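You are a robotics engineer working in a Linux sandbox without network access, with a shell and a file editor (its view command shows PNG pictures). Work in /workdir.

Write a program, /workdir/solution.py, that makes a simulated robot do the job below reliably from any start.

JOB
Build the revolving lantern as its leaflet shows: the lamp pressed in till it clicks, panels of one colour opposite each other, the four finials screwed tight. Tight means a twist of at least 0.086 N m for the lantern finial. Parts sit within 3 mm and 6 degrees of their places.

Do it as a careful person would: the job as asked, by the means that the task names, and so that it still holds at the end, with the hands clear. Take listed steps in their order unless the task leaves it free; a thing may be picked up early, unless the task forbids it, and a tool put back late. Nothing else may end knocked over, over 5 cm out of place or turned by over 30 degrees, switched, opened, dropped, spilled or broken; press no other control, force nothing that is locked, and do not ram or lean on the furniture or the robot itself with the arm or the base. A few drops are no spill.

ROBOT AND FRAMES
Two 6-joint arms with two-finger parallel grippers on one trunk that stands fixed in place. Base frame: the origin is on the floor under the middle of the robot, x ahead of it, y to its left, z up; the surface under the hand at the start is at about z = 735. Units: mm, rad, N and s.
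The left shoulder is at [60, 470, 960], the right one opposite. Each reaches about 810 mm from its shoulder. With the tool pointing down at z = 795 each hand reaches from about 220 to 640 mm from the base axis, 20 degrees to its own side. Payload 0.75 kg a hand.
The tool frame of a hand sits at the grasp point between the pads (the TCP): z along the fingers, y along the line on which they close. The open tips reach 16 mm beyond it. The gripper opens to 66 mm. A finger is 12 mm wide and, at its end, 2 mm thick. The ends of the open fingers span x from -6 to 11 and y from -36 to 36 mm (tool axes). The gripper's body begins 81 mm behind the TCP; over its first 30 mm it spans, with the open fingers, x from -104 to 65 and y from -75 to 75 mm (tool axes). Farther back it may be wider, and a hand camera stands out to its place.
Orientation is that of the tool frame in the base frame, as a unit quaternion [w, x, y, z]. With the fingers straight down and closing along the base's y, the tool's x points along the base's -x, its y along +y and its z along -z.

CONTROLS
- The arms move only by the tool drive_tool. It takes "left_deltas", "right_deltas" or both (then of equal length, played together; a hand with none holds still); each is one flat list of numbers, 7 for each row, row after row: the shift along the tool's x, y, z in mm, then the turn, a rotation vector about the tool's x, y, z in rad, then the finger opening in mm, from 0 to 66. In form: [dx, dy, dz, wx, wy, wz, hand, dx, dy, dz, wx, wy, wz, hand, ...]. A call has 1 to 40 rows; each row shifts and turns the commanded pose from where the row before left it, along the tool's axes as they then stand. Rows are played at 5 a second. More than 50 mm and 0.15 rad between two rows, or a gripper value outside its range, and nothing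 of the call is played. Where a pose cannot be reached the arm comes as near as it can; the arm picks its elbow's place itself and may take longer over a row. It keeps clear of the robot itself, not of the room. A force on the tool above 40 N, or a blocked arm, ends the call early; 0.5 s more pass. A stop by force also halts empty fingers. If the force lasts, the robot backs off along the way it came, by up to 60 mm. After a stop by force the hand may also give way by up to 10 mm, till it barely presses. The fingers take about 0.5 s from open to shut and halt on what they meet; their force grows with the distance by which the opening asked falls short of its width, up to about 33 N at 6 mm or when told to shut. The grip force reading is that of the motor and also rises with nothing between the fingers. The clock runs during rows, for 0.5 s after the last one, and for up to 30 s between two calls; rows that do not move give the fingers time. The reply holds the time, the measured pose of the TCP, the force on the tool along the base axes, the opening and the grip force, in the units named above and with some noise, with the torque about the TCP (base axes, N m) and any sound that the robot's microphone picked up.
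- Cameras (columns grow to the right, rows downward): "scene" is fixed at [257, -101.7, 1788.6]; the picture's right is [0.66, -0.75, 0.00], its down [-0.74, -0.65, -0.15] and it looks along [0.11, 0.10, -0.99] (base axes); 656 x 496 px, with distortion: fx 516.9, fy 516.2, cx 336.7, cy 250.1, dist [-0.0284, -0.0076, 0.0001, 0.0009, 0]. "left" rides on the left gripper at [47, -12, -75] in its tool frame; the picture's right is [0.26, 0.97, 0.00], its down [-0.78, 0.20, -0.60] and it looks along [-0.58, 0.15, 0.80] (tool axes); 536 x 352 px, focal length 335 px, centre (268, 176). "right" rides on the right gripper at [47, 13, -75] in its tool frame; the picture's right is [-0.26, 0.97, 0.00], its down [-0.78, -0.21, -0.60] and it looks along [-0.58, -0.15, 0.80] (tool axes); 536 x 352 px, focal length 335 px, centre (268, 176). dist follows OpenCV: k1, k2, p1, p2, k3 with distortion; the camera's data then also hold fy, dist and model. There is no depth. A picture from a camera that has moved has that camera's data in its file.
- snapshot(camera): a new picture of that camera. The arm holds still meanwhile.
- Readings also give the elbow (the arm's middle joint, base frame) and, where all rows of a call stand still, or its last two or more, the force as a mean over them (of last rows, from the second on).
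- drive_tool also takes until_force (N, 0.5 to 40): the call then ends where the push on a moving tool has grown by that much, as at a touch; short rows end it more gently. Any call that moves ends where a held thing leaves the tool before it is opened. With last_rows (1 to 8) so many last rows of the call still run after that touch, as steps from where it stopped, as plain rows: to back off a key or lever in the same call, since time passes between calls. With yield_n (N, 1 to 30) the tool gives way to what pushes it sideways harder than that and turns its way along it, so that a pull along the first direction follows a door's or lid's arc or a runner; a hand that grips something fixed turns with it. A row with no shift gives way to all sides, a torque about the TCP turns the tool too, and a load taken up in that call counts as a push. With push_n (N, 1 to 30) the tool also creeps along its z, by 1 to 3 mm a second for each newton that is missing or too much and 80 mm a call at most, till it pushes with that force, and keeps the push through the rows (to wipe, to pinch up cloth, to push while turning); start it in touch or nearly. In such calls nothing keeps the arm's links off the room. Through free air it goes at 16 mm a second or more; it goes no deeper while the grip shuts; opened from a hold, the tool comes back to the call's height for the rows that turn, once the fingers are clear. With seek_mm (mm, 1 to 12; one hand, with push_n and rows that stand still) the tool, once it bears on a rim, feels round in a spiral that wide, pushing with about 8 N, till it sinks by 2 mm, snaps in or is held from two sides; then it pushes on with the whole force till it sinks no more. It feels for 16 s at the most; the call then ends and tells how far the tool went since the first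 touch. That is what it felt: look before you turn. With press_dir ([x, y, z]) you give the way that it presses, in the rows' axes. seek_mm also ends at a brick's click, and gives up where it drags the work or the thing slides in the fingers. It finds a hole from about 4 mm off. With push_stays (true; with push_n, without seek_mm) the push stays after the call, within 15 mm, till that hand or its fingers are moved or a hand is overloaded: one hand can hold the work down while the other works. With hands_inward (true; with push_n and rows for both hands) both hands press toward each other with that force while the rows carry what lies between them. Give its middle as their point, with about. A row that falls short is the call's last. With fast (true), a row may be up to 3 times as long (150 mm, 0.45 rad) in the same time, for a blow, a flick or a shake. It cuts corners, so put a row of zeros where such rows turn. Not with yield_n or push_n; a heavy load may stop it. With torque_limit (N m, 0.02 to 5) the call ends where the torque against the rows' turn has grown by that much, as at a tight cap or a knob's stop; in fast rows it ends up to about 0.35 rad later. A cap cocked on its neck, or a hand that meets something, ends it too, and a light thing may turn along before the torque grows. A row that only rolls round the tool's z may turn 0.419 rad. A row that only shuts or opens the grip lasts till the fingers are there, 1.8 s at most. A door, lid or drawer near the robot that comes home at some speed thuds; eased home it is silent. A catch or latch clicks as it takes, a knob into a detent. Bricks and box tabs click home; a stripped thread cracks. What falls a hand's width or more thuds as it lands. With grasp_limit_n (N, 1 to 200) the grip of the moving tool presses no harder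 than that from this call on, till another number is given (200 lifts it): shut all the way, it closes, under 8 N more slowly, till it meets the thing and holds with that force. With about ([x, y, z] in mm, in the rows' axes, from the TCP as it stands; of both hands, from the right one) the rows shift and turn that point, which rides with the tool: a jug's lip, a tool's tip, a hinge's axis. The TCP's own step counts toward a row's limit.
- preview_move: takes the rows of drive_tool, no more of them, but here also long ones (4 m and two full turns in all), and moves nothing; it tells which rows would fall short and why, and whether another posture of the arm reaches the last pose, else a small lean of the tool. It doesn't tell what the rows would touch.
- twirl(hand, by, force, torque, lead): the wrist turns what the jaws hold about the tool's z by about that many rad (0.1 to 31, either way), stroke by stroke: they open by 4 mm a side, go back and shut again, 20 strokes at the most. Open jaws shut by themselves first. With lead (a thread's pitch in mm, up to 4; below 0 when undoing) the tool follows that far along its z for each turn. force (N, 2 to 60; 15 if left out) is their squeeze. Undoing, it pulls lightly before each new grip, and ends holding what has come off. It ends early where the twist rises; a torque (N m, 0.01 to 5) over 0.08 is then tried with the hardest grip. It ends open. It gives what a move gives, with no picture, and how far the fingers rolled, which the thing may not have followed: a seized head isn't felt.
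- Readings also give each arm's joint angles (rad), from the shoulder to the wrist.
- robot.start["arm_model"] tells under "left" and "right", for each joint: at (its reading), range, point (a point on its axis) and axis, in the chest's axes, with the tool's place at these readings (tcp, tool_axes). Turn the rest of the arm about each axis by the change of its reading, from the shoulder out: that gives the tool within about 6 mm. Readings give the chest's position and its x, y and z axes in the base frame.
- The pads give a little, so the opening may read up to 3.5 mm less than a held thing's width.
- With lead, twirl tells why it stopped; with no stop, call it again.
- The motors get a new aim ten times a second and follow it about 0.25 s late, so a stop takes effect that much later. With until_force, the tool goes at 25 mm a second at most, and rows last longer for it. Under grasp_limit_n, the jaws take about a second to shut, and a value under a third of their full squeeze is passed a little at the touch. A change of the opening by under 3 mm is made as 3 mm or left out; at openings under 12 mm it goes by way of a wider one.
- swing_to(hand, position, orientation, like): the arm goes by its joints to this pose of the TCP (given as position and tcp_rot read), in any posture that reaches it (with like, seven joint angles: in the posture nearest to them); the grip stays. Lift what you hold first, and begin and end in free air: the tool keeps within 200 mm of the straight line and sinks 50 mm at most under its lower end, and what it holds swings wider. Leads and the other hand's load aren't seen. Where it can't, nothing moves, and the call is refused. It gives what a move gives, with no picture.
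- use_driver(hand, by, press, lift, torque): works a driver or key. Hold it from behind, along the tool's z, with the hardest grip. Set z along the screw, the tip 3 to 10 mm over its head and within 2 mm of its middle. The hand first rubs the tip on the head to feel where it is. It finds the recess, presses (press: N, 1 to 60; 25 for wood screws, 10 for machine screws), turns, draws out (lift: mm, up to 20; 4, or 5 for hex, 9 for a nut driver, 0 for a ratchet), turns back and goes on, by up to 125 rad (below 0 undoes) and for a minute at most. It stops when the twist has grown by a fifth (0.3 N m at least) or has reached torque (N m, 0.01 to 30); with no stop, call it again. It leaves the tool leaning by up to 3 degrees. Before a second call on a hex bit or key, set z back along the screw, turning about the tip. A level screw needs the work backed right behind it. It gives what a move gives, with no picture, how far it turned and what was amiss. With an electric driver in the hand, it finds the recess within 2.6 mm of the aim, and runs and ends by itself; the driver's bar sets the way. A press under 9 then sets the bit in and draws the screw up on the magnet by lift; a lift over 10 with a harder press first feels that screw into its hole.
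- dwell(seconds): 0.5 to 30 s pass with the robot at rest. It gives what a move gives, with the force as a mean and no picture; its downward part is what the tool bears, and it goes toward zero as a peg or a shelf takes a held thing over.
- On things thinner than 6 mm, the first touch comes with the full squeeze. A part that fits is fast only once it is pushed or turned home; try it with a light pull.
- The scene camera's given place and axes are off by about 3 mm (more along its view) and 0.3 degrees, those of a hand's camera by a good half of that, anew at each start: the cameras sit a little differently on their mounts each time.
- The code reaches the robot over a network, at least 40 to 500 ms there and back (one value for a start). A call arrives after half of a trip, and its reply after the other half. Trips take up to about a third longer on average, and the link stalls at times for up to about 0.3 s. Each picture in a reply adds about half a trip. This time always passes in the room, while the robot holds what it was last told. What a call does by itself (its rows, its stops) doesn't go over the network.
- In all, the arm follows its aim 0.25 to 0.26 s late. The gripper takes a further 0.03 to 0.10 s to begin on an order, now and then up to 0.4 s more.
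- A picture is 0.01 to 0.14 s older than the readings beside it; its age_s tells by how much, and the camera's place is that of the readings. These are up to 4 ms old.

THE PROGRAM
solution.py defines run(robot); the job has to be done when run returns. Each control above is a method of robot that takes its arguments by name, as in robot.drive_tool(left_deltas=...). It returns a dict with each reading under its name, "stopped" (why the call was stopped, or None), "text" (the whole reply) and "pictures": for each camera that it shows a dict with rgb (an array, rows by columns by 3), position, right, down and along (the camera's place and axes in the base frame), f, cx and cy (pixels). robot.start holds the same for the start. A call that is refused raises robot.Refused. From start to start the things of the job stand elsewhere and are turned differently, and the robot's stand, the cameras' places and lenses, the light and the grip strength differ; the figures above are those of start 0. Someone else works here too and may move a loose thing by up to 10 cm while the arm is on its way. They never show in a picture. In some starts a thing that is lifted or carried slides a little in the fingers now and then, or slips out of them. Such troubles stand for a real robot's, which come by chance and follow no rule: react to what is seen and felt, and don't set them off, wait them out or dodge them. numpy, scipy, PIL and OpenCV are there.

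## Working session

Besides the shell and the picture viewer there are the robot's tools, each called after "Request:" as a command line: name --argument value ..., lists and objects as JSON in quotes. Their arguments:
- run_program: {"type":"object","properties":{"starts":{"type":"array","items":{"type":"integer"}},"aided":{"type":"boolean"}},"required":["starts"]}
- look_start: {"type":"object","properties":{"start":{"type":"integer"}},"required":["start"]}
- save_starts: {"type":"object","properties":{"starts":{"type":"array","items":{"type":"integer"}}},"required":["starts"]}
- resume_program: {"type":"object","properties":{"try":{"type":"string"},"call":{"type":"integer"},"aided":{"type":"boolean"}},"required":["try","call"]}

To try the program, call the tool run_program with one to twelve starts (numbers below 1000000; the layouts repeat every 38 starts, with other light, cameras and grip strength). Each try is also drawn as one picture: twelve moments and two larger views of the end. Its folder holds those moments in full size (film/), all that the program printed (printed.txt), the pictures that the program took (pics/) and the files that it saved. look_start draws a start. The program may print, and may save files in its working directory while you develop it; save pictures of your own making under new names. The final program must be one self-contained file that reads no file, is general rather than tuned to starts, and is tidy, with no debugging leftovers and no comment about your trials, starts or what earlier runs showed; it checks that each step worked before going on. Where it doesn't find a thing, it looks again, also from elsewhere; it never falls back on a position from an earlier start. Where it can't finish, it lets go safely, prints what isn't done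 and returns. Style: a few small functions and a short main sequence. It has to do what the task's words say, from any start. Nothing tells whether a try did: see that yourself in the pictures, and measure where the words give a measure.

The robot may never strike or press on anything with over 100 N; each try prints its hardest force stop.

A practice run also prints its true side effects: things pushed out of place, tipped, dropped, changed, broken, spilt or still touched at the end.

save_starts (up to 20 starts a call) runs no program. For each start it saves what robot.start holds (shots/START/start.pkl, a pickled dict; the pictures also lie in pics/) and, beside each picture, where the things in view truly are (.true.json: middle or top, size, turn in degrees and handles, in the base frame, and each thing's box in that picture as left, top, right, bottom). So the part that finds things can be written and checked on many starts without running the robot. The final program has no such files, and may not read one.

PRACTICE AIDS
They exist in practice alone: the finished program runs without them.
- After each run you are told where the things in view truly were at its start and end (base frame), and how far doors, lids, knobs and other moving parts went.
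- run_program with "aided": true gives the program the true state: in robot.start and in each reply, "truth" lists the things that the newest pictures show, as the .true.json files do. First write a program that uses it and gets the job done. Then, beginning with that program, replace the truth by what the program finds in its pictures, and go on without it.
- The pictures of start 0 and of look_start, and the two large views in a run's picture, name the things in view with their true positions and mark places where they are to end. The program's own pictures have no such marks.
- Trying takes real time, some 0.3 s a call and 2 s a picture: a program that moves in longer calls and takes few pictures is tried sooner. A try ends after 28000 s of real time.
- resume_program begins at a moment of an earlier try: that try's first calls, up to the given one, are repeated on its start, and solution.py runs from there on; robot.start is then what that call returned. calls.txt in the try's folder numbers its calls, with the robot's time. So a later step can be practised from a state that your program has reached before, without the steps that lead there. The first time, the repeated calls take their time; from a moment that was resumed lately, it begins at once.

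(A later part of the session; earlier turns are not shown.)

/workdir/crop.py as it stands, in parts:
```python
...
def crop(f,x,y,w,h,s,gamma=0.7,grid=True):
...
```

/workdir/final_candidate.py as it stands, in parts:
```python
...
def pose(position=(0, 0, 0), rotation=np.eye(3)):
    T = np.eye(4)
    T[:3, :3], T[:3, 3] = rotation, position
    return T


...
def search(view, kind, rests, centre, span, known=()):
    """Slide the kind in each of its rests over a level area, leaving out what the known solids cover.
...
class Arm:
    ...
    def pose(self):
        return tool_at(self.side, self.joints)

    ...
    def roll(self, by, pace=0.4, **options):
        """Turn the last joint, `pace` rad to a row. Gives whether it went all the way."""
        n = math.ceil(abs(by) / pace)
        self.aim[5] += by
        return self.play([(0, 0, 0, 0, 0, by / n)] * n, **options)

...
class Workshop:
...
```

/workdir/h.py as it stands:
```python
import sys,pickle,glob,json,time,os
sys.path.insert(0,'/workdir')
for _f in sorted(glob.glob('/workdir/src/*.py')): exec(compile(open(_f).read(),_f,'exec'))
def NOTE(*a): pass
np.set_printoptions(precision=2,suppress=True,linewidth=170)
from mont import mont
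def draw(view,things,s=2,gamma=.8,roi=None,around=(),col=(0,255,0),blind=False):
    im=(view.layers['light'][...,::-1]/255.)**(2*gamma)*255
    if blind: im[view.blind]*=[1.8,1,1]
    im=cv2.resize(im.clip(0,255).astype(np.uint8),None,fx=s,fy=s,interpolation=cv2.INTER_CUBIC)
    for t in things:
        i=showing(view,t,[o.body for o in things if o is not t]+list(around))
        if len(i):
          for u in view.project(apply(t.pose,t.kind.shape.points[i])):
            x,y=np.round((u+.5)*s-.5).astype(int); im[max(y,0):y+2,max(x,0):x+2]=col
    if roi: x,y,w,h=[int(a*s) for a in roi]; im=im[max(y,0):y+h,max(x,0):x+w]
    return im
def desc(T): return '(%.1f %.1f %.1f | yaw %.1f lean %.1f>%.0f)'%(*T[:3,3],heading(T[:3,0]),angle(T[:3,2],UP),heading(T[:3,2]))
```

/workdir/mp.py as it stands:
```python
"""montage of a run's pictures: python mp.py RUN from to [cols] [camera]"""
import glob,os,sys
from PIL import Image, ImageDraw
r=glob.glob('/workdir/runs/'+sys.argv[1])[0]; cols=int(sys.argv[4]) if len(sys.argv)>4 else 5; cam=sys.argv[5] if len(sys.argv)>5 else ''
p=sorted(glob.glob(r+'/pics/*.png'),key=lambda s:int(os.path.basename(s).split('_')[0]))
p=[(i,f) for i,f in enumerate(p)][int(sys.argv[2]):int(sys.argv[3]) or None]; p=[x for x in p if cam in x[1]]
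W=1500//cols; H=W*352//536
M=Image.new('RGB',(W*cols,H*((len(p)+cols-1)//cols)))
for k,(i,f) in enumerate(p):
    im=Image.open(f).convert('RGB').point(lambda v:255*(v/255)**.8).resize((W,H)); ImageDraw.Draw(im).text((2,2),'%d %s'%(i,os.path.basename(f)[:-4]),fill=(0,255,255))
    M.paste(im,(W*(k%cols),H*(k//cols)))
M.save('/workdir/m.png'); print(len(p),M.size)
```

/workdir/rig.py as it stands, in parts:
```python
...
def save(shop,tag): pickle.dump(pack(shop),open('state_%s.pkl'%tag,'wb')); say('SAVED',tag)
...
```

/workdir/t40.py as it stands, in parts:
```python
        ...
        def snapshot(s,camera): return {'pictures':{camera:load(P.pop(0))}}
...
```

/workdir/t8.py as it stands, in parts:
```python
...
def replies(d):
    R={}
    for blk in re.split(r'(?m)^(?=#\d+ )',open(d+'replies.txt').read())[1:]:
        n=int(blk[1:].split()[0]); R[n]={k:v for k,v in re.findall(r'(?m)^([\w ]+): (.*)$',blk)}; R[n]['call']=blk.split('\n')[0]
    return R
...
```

View /workdir/m.png

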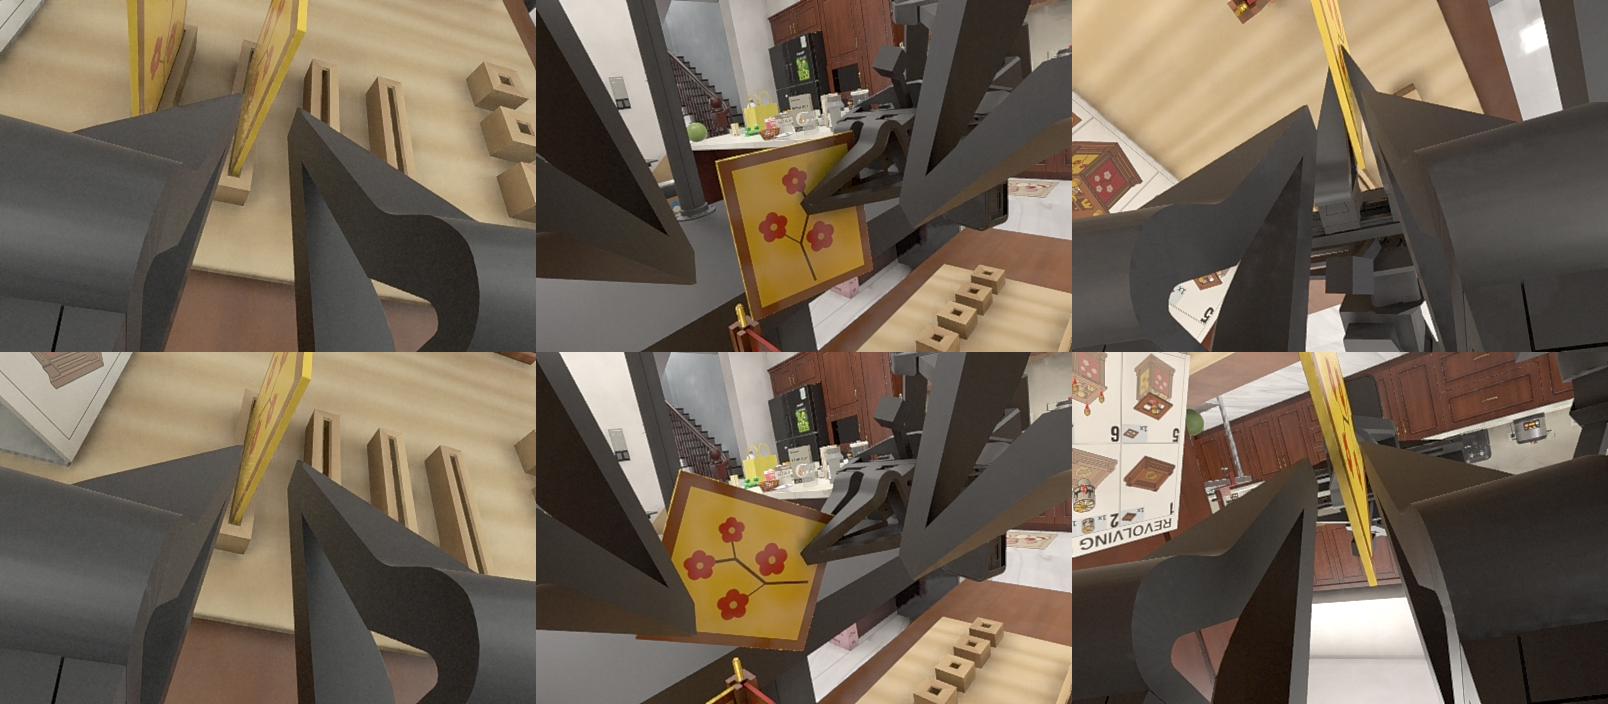

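```bash
cd /workdir; ls runs/039_start91/pics/*.png | wc -l; python mp.py 039_start91 -190 -120 7 left; awk '$1>=990 && $1<=1075{printf "%s:%s%s ",$1,$2,substr($4,1,1)}' runs/039_start91/calls.txt
```

```text
452
36 (1498, 840)
990:1798.2s 991:1798.5s 992:1800.9d 993:1801.4s 994:1801.8s 995:1804.4d 996:1805.3d 997:1806.9d 998:1807.4s 999:1807.8s 1000:1810.3d 1001:1810.8s 1002:1811.3s 1003:1814.3d 1004:1814.8s 1005:1815.2s 1006:1817.7d 1007:1818.4s 1008:1818.8s 1009:1821.2d 1010:1822.2d 1011:1823.8d 1012:1824.2s 1013:1824.6s 1014:1827.0d 1015:1827.4s 1016:1827.8s 1017:1830.6d 1018:1831.1s 1019:1831.5s 1020:1834.0d 1021:1834.5s 1022:1834.9s 1023:1837.2d 1024:1838.8d 1025:1839.2s 1026:1839.7s 1027:1841.9d 1028:1842.4s 1029:1842.8s 1030:1845.8d 1031:1846.3s 1032:1846.6s 1033:1849.0d 1034:1850.6d 1035:1854.8d 1036:1856.9d 1037:1857.1s 1038:1864.9d 1039:1866.5d 1040:1867.0s 1041:1867.4s 1042:1870.0d 1043:1870.6s 1044:1870.9s 1045:1873.2d 1046:1874.1d 1047:1875.7d 1048:1876.2s 1049:1876.5s 1050:1878.6d 1051:1879.1s 1052:1879.5s 1053:1881.4d 1054:1882.4d 1055:1883.9d 1056:1884.5s 1057:1884.8s 1058:1887.2d 1059:1887.7s 1060:1888.1s 1061:1890.7d 1062:1891.7d 1063:1893.2d 1064:1893.7s 1065:1894.1s 1066:1896.0d 1067:1896.6s 1068:1897.0s 1069:1899.1d 1070:1900.1d 1071:1901.7d 1072:1902.2s 1073:1902.5s 1074:1904.8d 1075:1905.3s 
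```

View /workdir/m.png

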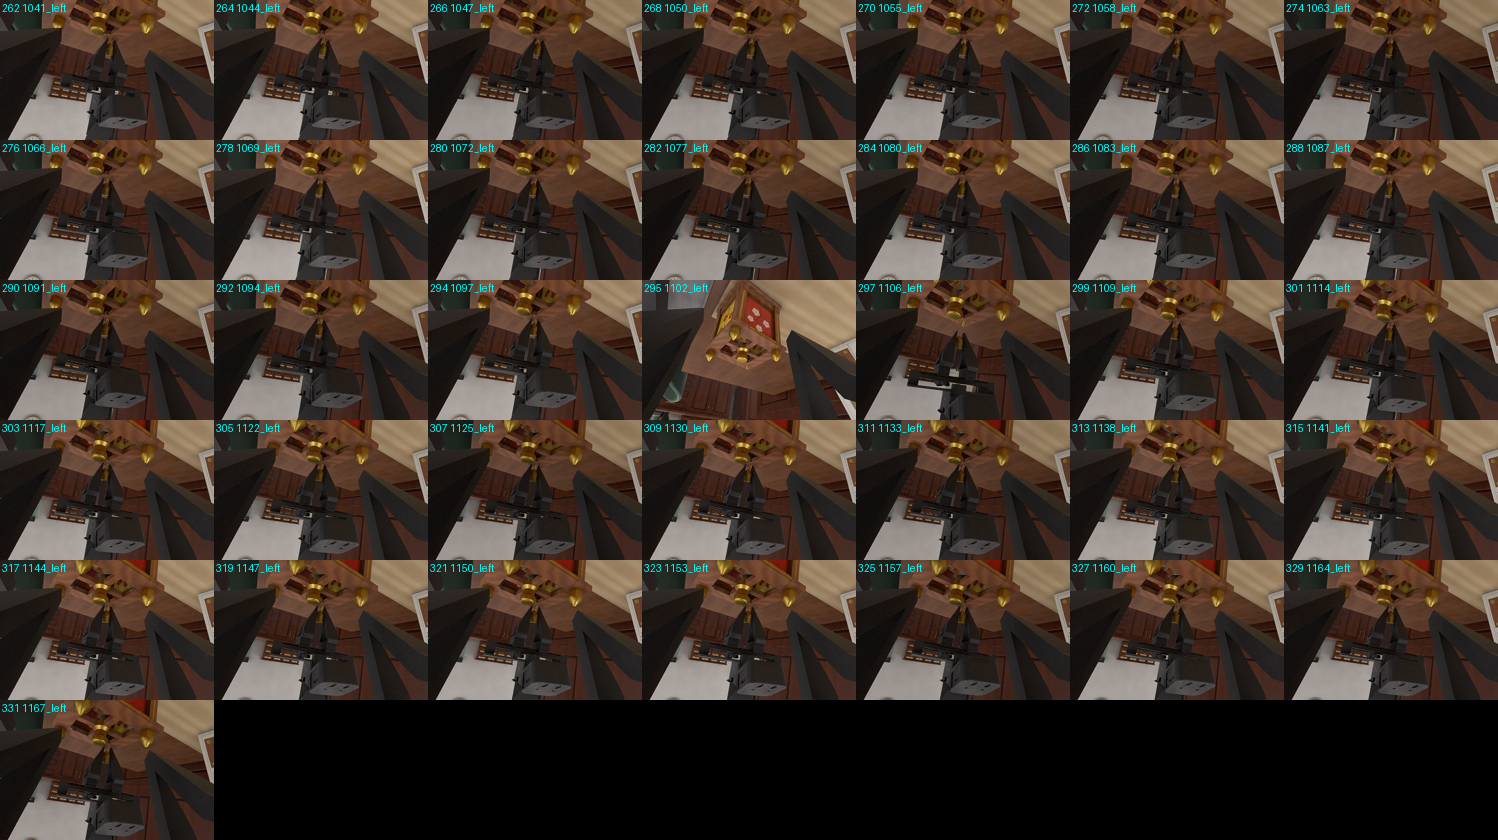

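```bash
cd /workdir && cat > mc.py <<'E'
"""crops: python mc.py RUN i,j,k x y w h [scale]"""
import glob,os,sys
from PIL import Image, ImageDraw
r=glob.glob('/workdir/runs/'+sys.argv[1])[0]; x,y,w,h=map(int,sys.argv[3:7]); s=float(sys.argv[7]) if len(sys.argv)>7 else 2
p=sorted(glob.glob(r+'/pics/*.png'),key=lambda s:int(os.path.basename(s).split('_')[0])); idx=list(eval(sys.argv[2]))
W,H=int(w*s),int(h*s); cols=min(len(idx),1500//W)
M=Image.new('RGB',(W*cols,H*((len(idx)+cols-1)//cols)))
for k,i in enumerate(idx):
    im=Image.open(p[i]).convert('RGB').crop((x,y,x+w,y+h)).point(lambda v:255*(v/255)**.65).resize((W,H),Image.BICUBIC); ImageDraw.Draw(im).text((2,2),'%d %s'%(i,os.path.basename(p[i])[:-4]),fill=(0,255,255))
    M.paste(im,(W*(k%cols),H*(k//cols)))
M.save('/workdir/m.png')
E
python mc.py 039_start91 "range(240,261)" 190 40 170 150 1.25
```

```text
(no output)
```

View /workdir/m.png

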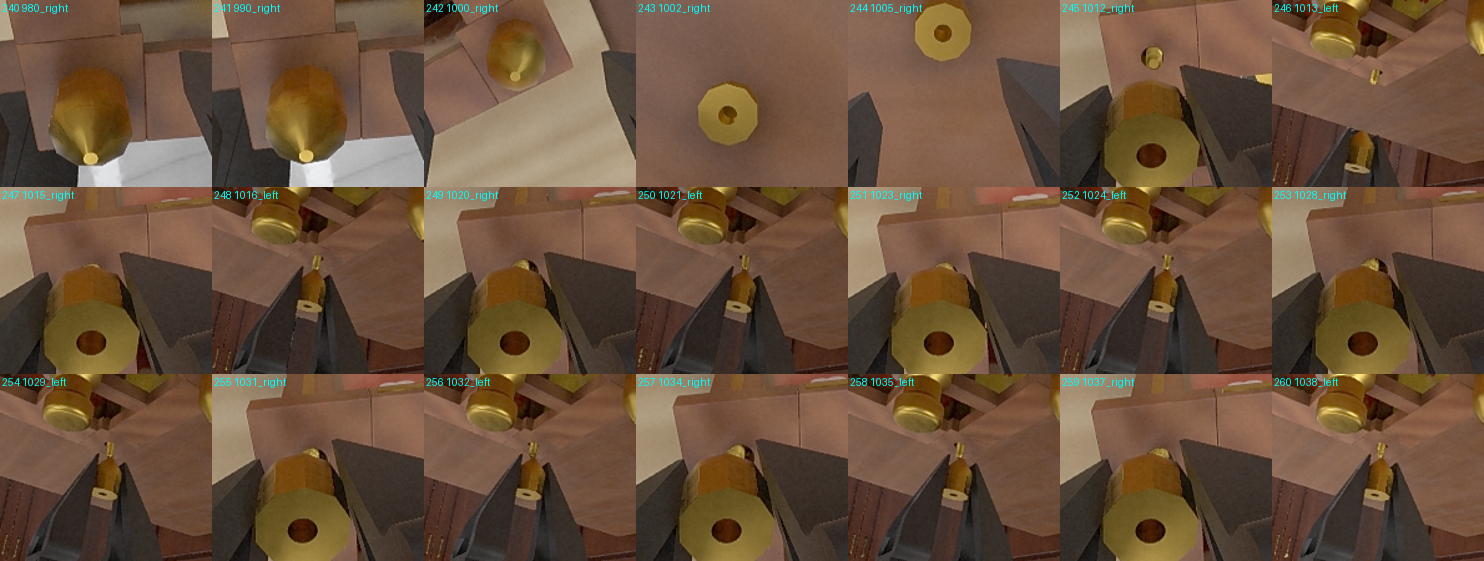

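```bash
cd /workdir; python mp.py 039_start91 26 66 8; grep -n -A12 "^FINIAL" src/d_parts.py; sed -n 12,50p src/d_parts.py;  sed -n 92,130p src/d_parts.py
```

```text
40 (1496, 610)
72:FINIAL = Kind("finial",
73-              Shape([lathe((9.2, 0), (9.2, 14.4), (6.4, 18.8), (1.1, 25), n=20)], spacing=1),
74-              {"gold": lathe((6, 3), (6, 12), (2, 19), n=6)},
75-              standing(0) + lying(9, 15) + lying(16.3, 30, 128), "gold",
76-              heart=(0, 0, 9), width=18.2, faint=0.24)
77-POST = Kind("post",
78-            Shape([box((-8, 3), (-8, 3), (0, 105)), rib(1, -1), rib(-1, 1), rib(1, 1),
79-                   box(4.4, 4.4, (-18, 0)), lathe((2.5, 105), (2.5, 120), (1.5, 121), n=16)],
80-                  [apply(turn("z", a), face(2, -8, (7.3, 97.7))) for a in (0, -90)], spacing=1.5),
81-            {"brown": lathe((3, 10), (3, 50), (3, 95), n=4), "gold": lathe((0.5, 111), (0.5, 117), n=3)},
82-            lying(8, 6), heart=(0, 0, 52), width=16)
83-PANEL = Kind("panel",
84-             Shape([box(46.5, 1.5, (0, 103))], [face(39.6, y, (6.9, 96)) for y in (-1.5, 1.5)]),
TABLE = Shape([box((200, 1000), 900, (-60, 0))], spacing=500), shift(z=TABLE_Z)


def lying(height, step, lean=90):
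    return [shift(z=height) @ turn("z", a) @ turn("y", lean) for a in range(0, 360, step)]


def standing(*yaws):
    return [turn("z", a) for a in yaws]


def rib(x, y):
    """The corner of a post that stands beside its grooves, which flare at the top."""
    return np.vstack([box((2.99 if x > y else g, 8), (2.99 if y > x else g, 8), z) * (x, y, 1)
                      for g, z in ((2.1, (0, 101)), (3.5, (105, 105)))])


@dataclass(eq=False)
class Kind:
    """A sort of part: its shape, its colour marks and the poses in which it rests on a top.

    `layer` is where its edges show, `heart` and `width` where and how wide it is pinched, and
    `faint` the share of its edges below which it counts as not seen.
    """
    name: str
    shape: Shape
    marks: dict
    rests: list
    layer: str = "light"
    heart: tuple = (0, 0, 0)
    width: float = 0.0
    squeeze: float = FULL_SQUEEZE
    faint: float = 0.33


BASE = Kind("base",
            Shape([box(65, 65, (2.3, 10)), box(57, 57, (0, 12.5)), lathe((19.2, 12.5), (19.2, 20.2), n=32)]
                  + fourfold(apply(CORNER, box(9.8, 9.8, (12.5, 31))), box((43, 57), 40.2, (12.5, 31))),
                  [circle(14.3, 20.2, 32)] + fourfold(apply(CORNER, square(4.7, 31)), face(36.3, 57, (18.6, 22.6)))),
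RACKS = Kind("racks",
             Shape([BOARD] + HOLDERS + [apply(T, box(8, 8, (0, 105))) for T in POST_HOLDERS]
                   + [apply(T, PANEL.shape.corners) for T in PANEL_HOLDERS], spacing=5),
             {"brown": np.vstack([apply(T, POST.marks["brown"]) for T in POST_HOLDERS]),
              "vivid": np.vstack([apply(T, PANEL.marks["vivid"]) for T in PANEL_HOLDERS]),
              "wood": np.array([(x, y, 0) for x in (-66, 150, 300) for y in (-361, -200, 172)], float)},
             standing(*np.arange(-8, 8.1, 1)))


def distance_apart(kind, A, B):
    """How far the farthest corner of a kind moves between two poses."""
    return np.linalg.norm(apply(A, kind.shape.corners) - apply(B, kind.shape.corners), axis=1).max()


@dataclass(eq=False)
class Thing:
    kind: Kind
    pose: np.ndarray
    seat: np.ndarray = None
    red: bool = False
    astray: bool = False

    @property
    def body(self):
        return self.kind.shape, self.pose

    @property
    def heart(self):
        return apply(self.pose, self.kind.heart)

    @property
    def solids(self):
        return moved(self.pose, self.kind.shape.solids)

    @property
    def upright(self):
        return angle(self.pose[:3, 2], UP) < 25
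```

View /workdir/m.png

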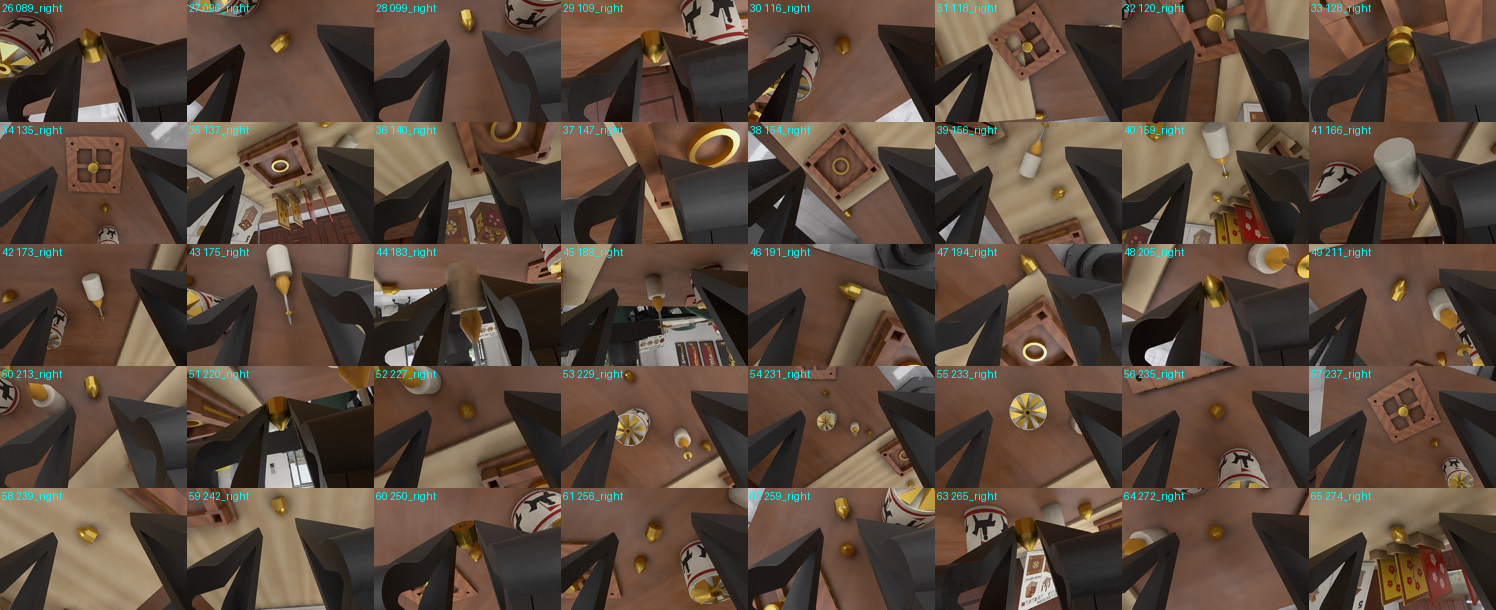

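```bash
cd /workdir && python mp.py 039_start91 65 80 5
```

```text
15 (1500, 591)
```

View /workdir/m.png

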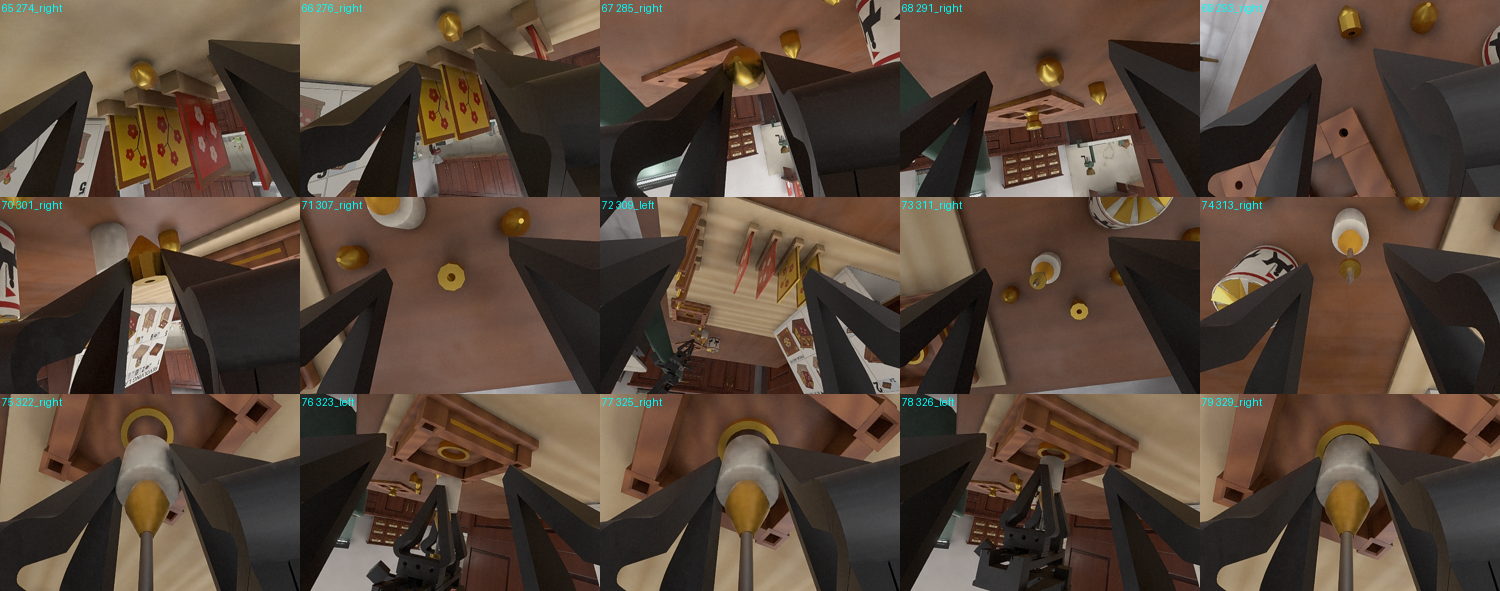

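```bash
cd /workdir; ls runs/039_start40/pics/*.png | wc -l; python mp.py 039_start40 -56 0 8
```

```text
247
56 (1496, 854)
```

View /workdir/m.png

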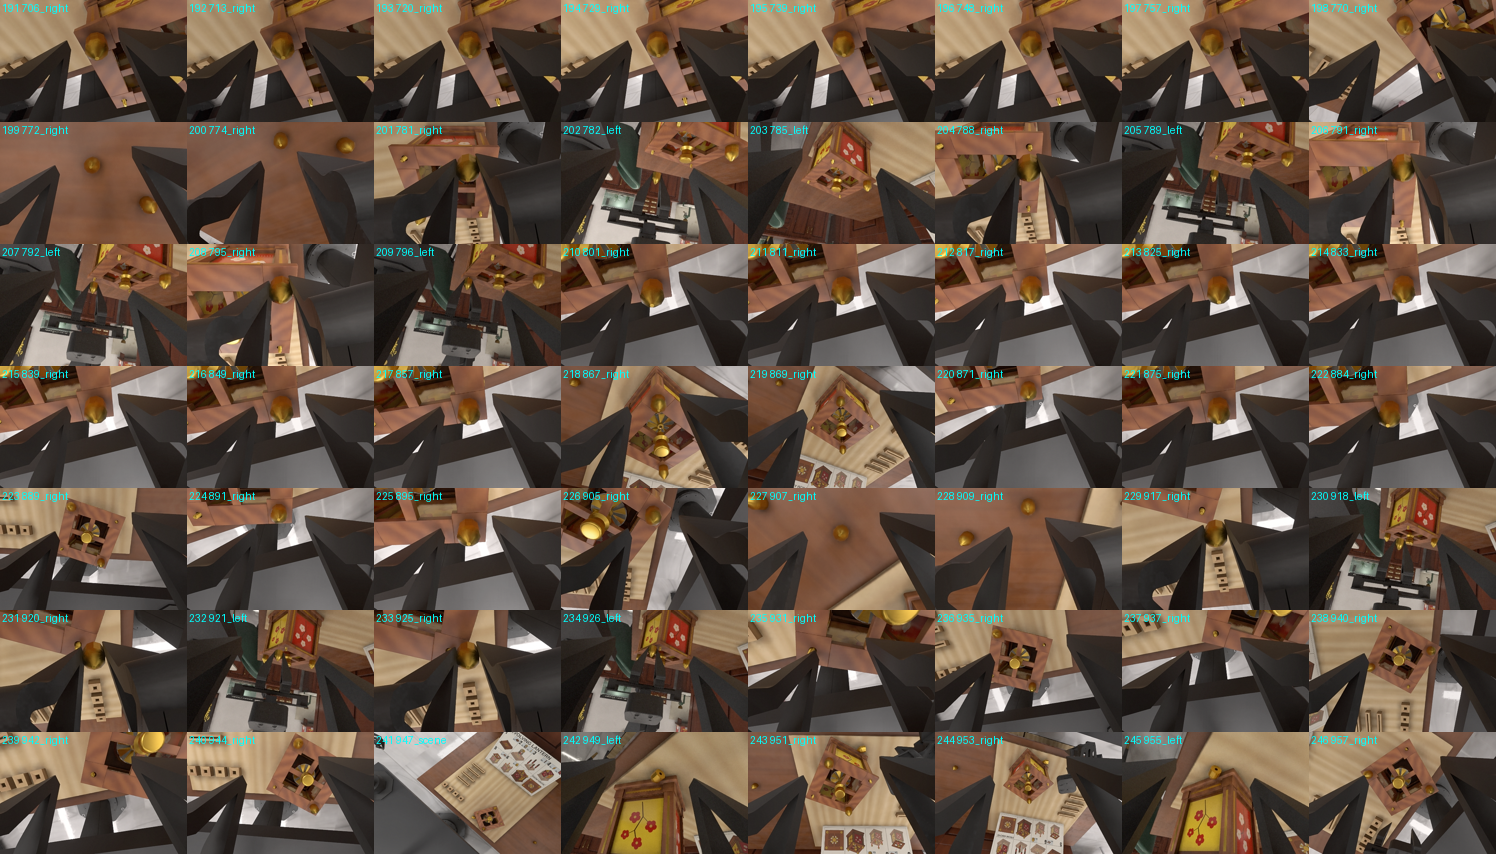

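```bash
cd /workdir; cat > cl.py <<'E'
"""calls between pictures: python cl.py RUN i j"""
import sys,glob
L=[l.split() for l in open(glob.glob('/workdir/runs/'+sys.argv[1])[0]+'/calls.txt')]; k=2; out=[]; t=0
for l in L:
    if l[3]=='snapshot': k+=1
    if int(sys.argv[2])<=k<int(sys.argv[3]): out.append('[%d:pic%d]'%(int(l[0]),k) if l[3]=='snapshot' else '%.1f'%(float(l[1])-t))
    t=float(l[1])
print(' '.join(out))
E
python cl.py 039_start40 194 199; python cl.py 039_start40 214 219; python cl.py 039_start40 221 224;python cl.py 039_start40 233 236; python mc.py 039_start40 "(196,197,198,217,218,221,222,226,232,233,234,235)" 0 0 536 352 0.69
```

```text
[674:pic194] 1.1 0.9 1.9 0.9 11.9 2.3 1.2 3.1 [683:pic195] 1.0 1.0 1.3 0.9 12.7 2.4 1.1 3.1 [692:pic196] 1.0 1.3 0.9 7.7 2.4 5.9 1.1 2.0 [701:pic197] 1.0 0.9 0.9 1.4 0.9 1.2 1.5 1.3 1.4 1.1 1.1 [713:pic198] 5.7
[775:pic214] 1.9 1.0 4.7 1.1 3.1 [781:pic215] 1.0 1.0 0.9 1.3 0.9 10.4 2.3 1.1 3.1 [791:pic216] 1.5 1.0 8.7 2.6 1.1 3.1 [798:pic217] 1.2 1.3 0.9 8.0 3.5 4.0 1.4 1.1 1.1 [808:pic218] 2.1
[816:pic221] 1.1 1.3 1.0 3.8 1.3 9.4 1.2 1.7 [825:pic222] 1.5 1.7 2.2 [829:pic223] 4.0
[865:pic233] [866:pic234] 1.7 3.6 1.1 3.1 [871:pic235] 1.5 1.8 2.2
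```

View /workdir/m.png

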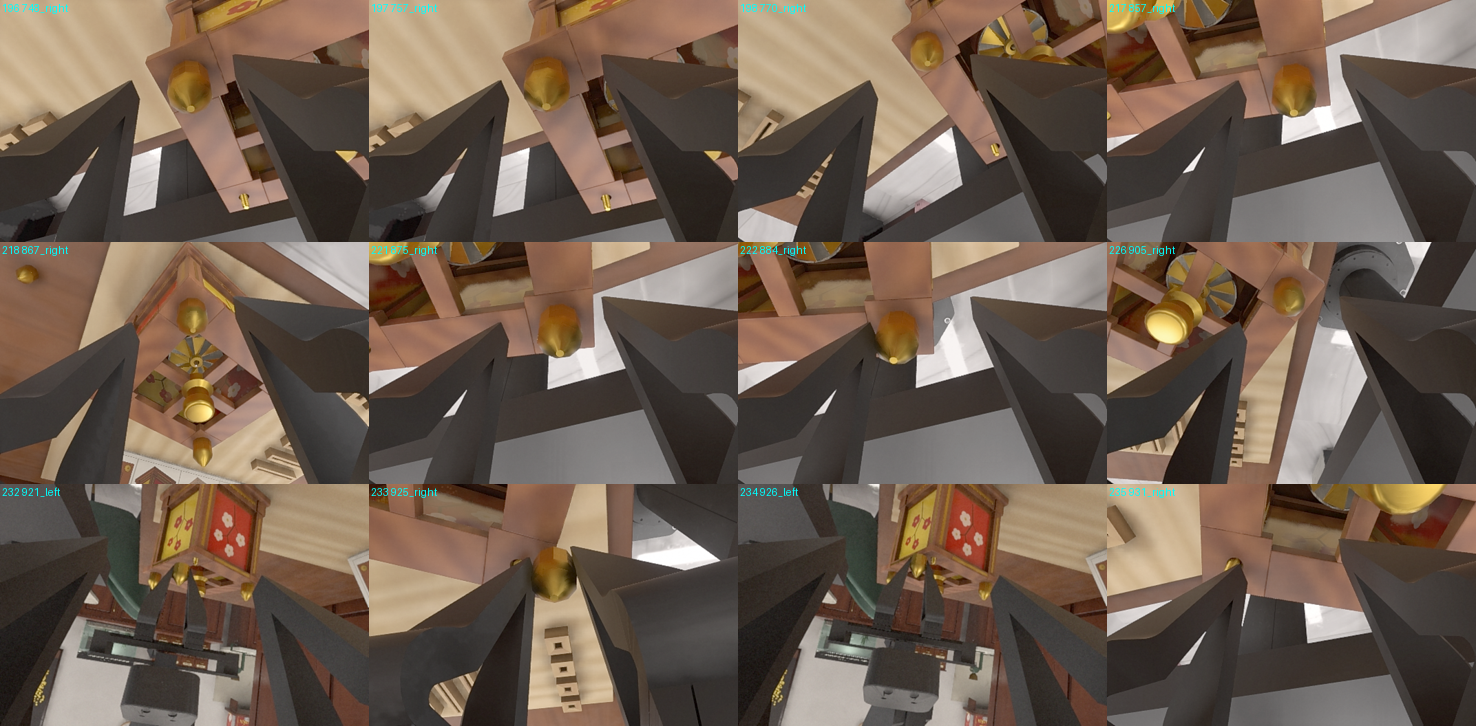

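```bash
cd /workdir && cat > solution.py <<'E'
import sys; sys.path.insert(0,'/workdir')
from rig import *
def run(robot):
    shop=Workshop(robot); arm=shop.right; arm.opening=0.0
    def show(tag):
        r=arm.reply; t=robot.snapshot(camera='right')['truth']
        roof=[x for x in t if 'roof' in x['name']][0]; f=[x for x in t if 'finial' in x['name']][0]
        print(tag,'q6 %.2f m %.2f F %s w %.1f z %.1f roof %s %s fin %s'%(arm.read[5],r['right_moment'][2],r['right_contact_force'],arm.width,arm.pose[2,3],roof['centre'],roof['yaw'],f['yaw']))
    show('start')
    for i in range(12): arm.roll(0.06,0.06); show('roll')
E
```

```text
(no output)
```

Request:
resume_program --try "039_start40" --call 706 --aided true

```text
start 40: the program ran to its end; ended at 1312 s after 25 calls; force stops 0; side effects: lantern finial1 is still touched; picture: runs/040_start40/film.png
truly, at the start (base frame, mm): lantern base middle [549.0, -5.0, 759.0], turned -27.0 degrees; lantern drum middle [403.0, -31.0, 775.0], turned 36.0 degrees; lantern post middle [365.0, 205.0, 815.0], turned -90.0 degrees; lantern post middle [365.0, 155.0, 815.0], turned -90.0 degrees; lantern post middle [365.0, 105.0, 815.0], turned -90.0 degrees; lantern post middle [364.0, 55.0, 815.0], turned -90.0 degrees; red lantern panel middle [468.0, 144.0, 795.0], turned -90.0 degrees; yellow lantern panel middle [564.0, 144.0, 795.0], turned -90.0 degrees; red lantern panel middle [516.0, 144.0, 795.0], turned -90.0 degrees; yellow lantern panel middle [612.0, 144.0, 795.0], turned -90.0 degrees; lantern roof middle [499.0, -210.0, 760.0], turned -178.0 degrees; spindle lamp middle [294.0, -216.0, 753.0], turned 170.0 degrees; lantern finial middle [430.0, -99.0, 753.0], turned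 152.0 degrees; lantern finial middle [319.0, -306.0, 753.0], turned 125.0 degrees; lantern finial middle [345.0, -259.0, 753.0], turned 85.0 degrees; lantern finial middle [529.0, -333.0, 744.0], turned -162.0 degrees
truly, at the end (base frame, mm): lantern base middle [355.0, -184.0, 759.0], turned -27.0 degrees; lantern drum middle [355.0, -183.0, 816.0], turned 8.0 degrees; lantern post middle [422.0, -162.0, 827.0], turned 147.0 degrees; lantern post middle [334.0, -114.0, 827.0], turned -117.0 degrees; lantern post middle [287.0, -203.0, 827.0], turned -27.0 degrees; red lantern panel middle [331.0, -226.0, 827.0], turned 152.0 degrees; yellow lantern panel middle [310.0, -159.0, 828.0], turned -118.0 degrees; red lantern panel middle [378.0, -138.0, 827.0], turned 152.0 degrees; yellow lantern panel middle [398.0, -206.0, 827.0], turned -118.0 degrees; lantern roof middle [355.0, -180.0, 897.0], turned -120.0 degrees; lantern finial middle [466.0, -489.0, 747.0], turned 156.0 degrees; lantern finial middle [423.0, -161.0, 901.0], turned 23.0 degrees; lantern finial middle [418.0, -563.0, 747.0], turned -123.0 degrees; lantern finial middle [417.0, -393.0, 747.0], turned 57.0 degrees; lantern work board middle [599.0, -41.0, 749.0], turned -90.0 degrees; lantern leaflet middle [798.0, -41.0, 877.0], turned -90.0 degrees
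start q6 -2.35 m 0.02 F [-4.8, -3.6, -0.1] w 16.9 z 906.7 roof [371.0, -209.0, 896.0] -92.0 fin 156.0
roll q6 -2.30 m 0.31 F [0.9, -0.1, 1.1] w 16.9 z 906.7 roof [370.0, -207.0, 897.0] -94.0 fin 156.0
roll q6 -2.24 m 0.33 F [-2.9, -3.9, 0.1] w 16.9 z 906.8 roof [370.0, -207.0, 897.0] -94.0 fin 156.0
roll q6 -2.19 m 0.39 F [-2.9, -3.3, -1.0] w 16.9 z 906.8 roof [369.0, -207.0, 897.0] -95.0 fin 156.0
roll q6 -2.12 m 0.39 F [0.7, -0.7, 0.7] w 16.9 z 906.8 roof [367.0, -204.0, 897.0] -98.0 fin 156.0
roll q6 -2.06 m 0.32 F [-5.7, -6.6, 0.8] w 16.9 z 906.8 roof [366.0, -203.0, 897.0] -99.0 fin 156.0
roll q6 -2.01 m 0.38 F [-0.3, -1.1, 1.1] w 16.9 z 906.7 roof [364.0, -199.0, 897.0] -102.0 fin 156.0
roll q6 -1.95 m 0.36 F [-1.6, -3.1, 0.4] w 16.9 z 906.7 roof [363.0, -198.0, 897.0] -104.0 fin 156.0
roll q6 -1.88 m 0.34 F [-6.1, -6.4, -0.1] w 16.9 z 906.8 roof [361.0, -195.0, 897.0] -107.0 fin 156.0
roll q6 -1.82 m 0.36 F [-3.2, -2.2, 0.4] w 16.9 z 906.9 roof [359.0, -191.0, 897.0] -110.0 fin 156.0
roll q6 -1.76 m 0.30 F [-0.1, -0.3, 0.4] w 16.9 z 907.0 roof [357.0, -187.0, 897.0] -114.0 fin 156.0
roll q6 -1.71 m 0.37 F [-3.2, -2.9, 0.3] w 16.9 z 907.0 roof [356.0, -184.0, 897.0] -117.0 fin 156.0
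roll q6 -1.65 m 0.34 F [0.0, -0.5, 0.0] w 16.9 z 907.0 roof [355.0, -180.0, 897.0] -120.0 fin 156.0
```

```bash
cd /workdir; python - <<'E'
import re,glob,numpy as np
for f in sorted(glob.glob('/workdir/runs/033_*/replies.txt')):
    B=re.split(r'\n?#(?=\d+ \w+ \{)',open(f).read()); back=[]; fw=[]; st=[]
    for i,b in enumerate(B):
        m=re.search(r'right_moment\W+([-\d.]+), ([-\d.]+), ([-\d.]+)',b)
        if not m: continue
        head=b.split('\n')[0]
        if 'torque_limit' in head: (st if 'stopped' in b else fw).append(float(m[3]))
        elif i>3 and 'torque_limit' in B[i-2].split('\n')[0] and "'right_deltas': 12" in head: back.append(float(m[3]))
    q=lambda v:'n%d %s'%(len(v),np.percentile(v,(10,50,90)).round(2) if v else '')
    print(f[-20:-12],'back',q(back),'through',q(fw),'stops',q(st))
E
grep -m1 -A14 torque_limit runs/033_start23/replies.txt | cut -c1-200 | head -8
```

```text
_start23 back n32 [-0.08 -0.05 -0.02] through n40 [0.04 0.06 0.1 ] stops n12 [-0.23 -0.17 -0.02]
_start25 back n32 [-0.1  -0.07 -0.04] through n40 [0.06 0.1  0.14] stops n12 [-0.2  -0.14 -0.02]
_start27 back n32 [-0.11 -0.07 -0.05] through n40 [0.07 0.1  0.13] stops n13 [-0.2  -0.15 -0.03]
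_start28 back n32 [-0.11 -0.08 -0.04] through n40 [0.06 0.1  0.14] stops n12 [-0.3  -0.24 -0.08]
_start29 back n32 [-0.09 -0.06 -0.02] through n40 [0.05 0.07 0.09] stops n12 [-0.18 -0.15 -0.09]
_start30 back n32 [-0.08 -0.06 -0.02] through n40 [0.04 0.06 0.11] stops n12 [-0.17 -0.15 -0.06]
_start31 back n32 [-0.08 -0.05 -0.02] through n40 [0.04 0.09 0.11] stops n14 [-0.19 -0.16 -0.02]
_start33 back n32 [-0.09 -0.06 -0.03] through n40 [0.05 0.07 0.12] stops n13 [-0.21 -0.17 -0.03]
_start59 back n32 [-0.09 -0.06 -0.03] through n40 [0.05 0.09 0.12] stops n12 [-0.27 -0.23 -0.06]
_start70 back n32 [-0.1  -0.07 -0.04] through n40 [0.07 0.1  0.13] stops n12 [-0.23 -0.2  -0.04]
_start89 back n32 [-0.1  -0.08 -0.06] through n40 [0.07 0.1  0.13] stops n12 [-0.26 -0.24 -0.09]
_start95 back n32 [-0.08 -0.05 -0.03] through n40 [0.04 0.07 0.1 ] stops n12 [-0.2  -0.15 -0.03]
#740 drive_tool {'right_deltas': 9, 'torque_limit': 0.1}
time_s: 1153.3
left_position: [411.4, -1.3, 971.3]
left_tcp_rot: [0.244, 0.69, 0.642, -0.228]
left_contact_force: [-2.0, 1.0, -0.5]
left_moment: [0.02, 0.0, 0.03]
left_grip_width: 65.8
left_gripper_force: 0.1
```

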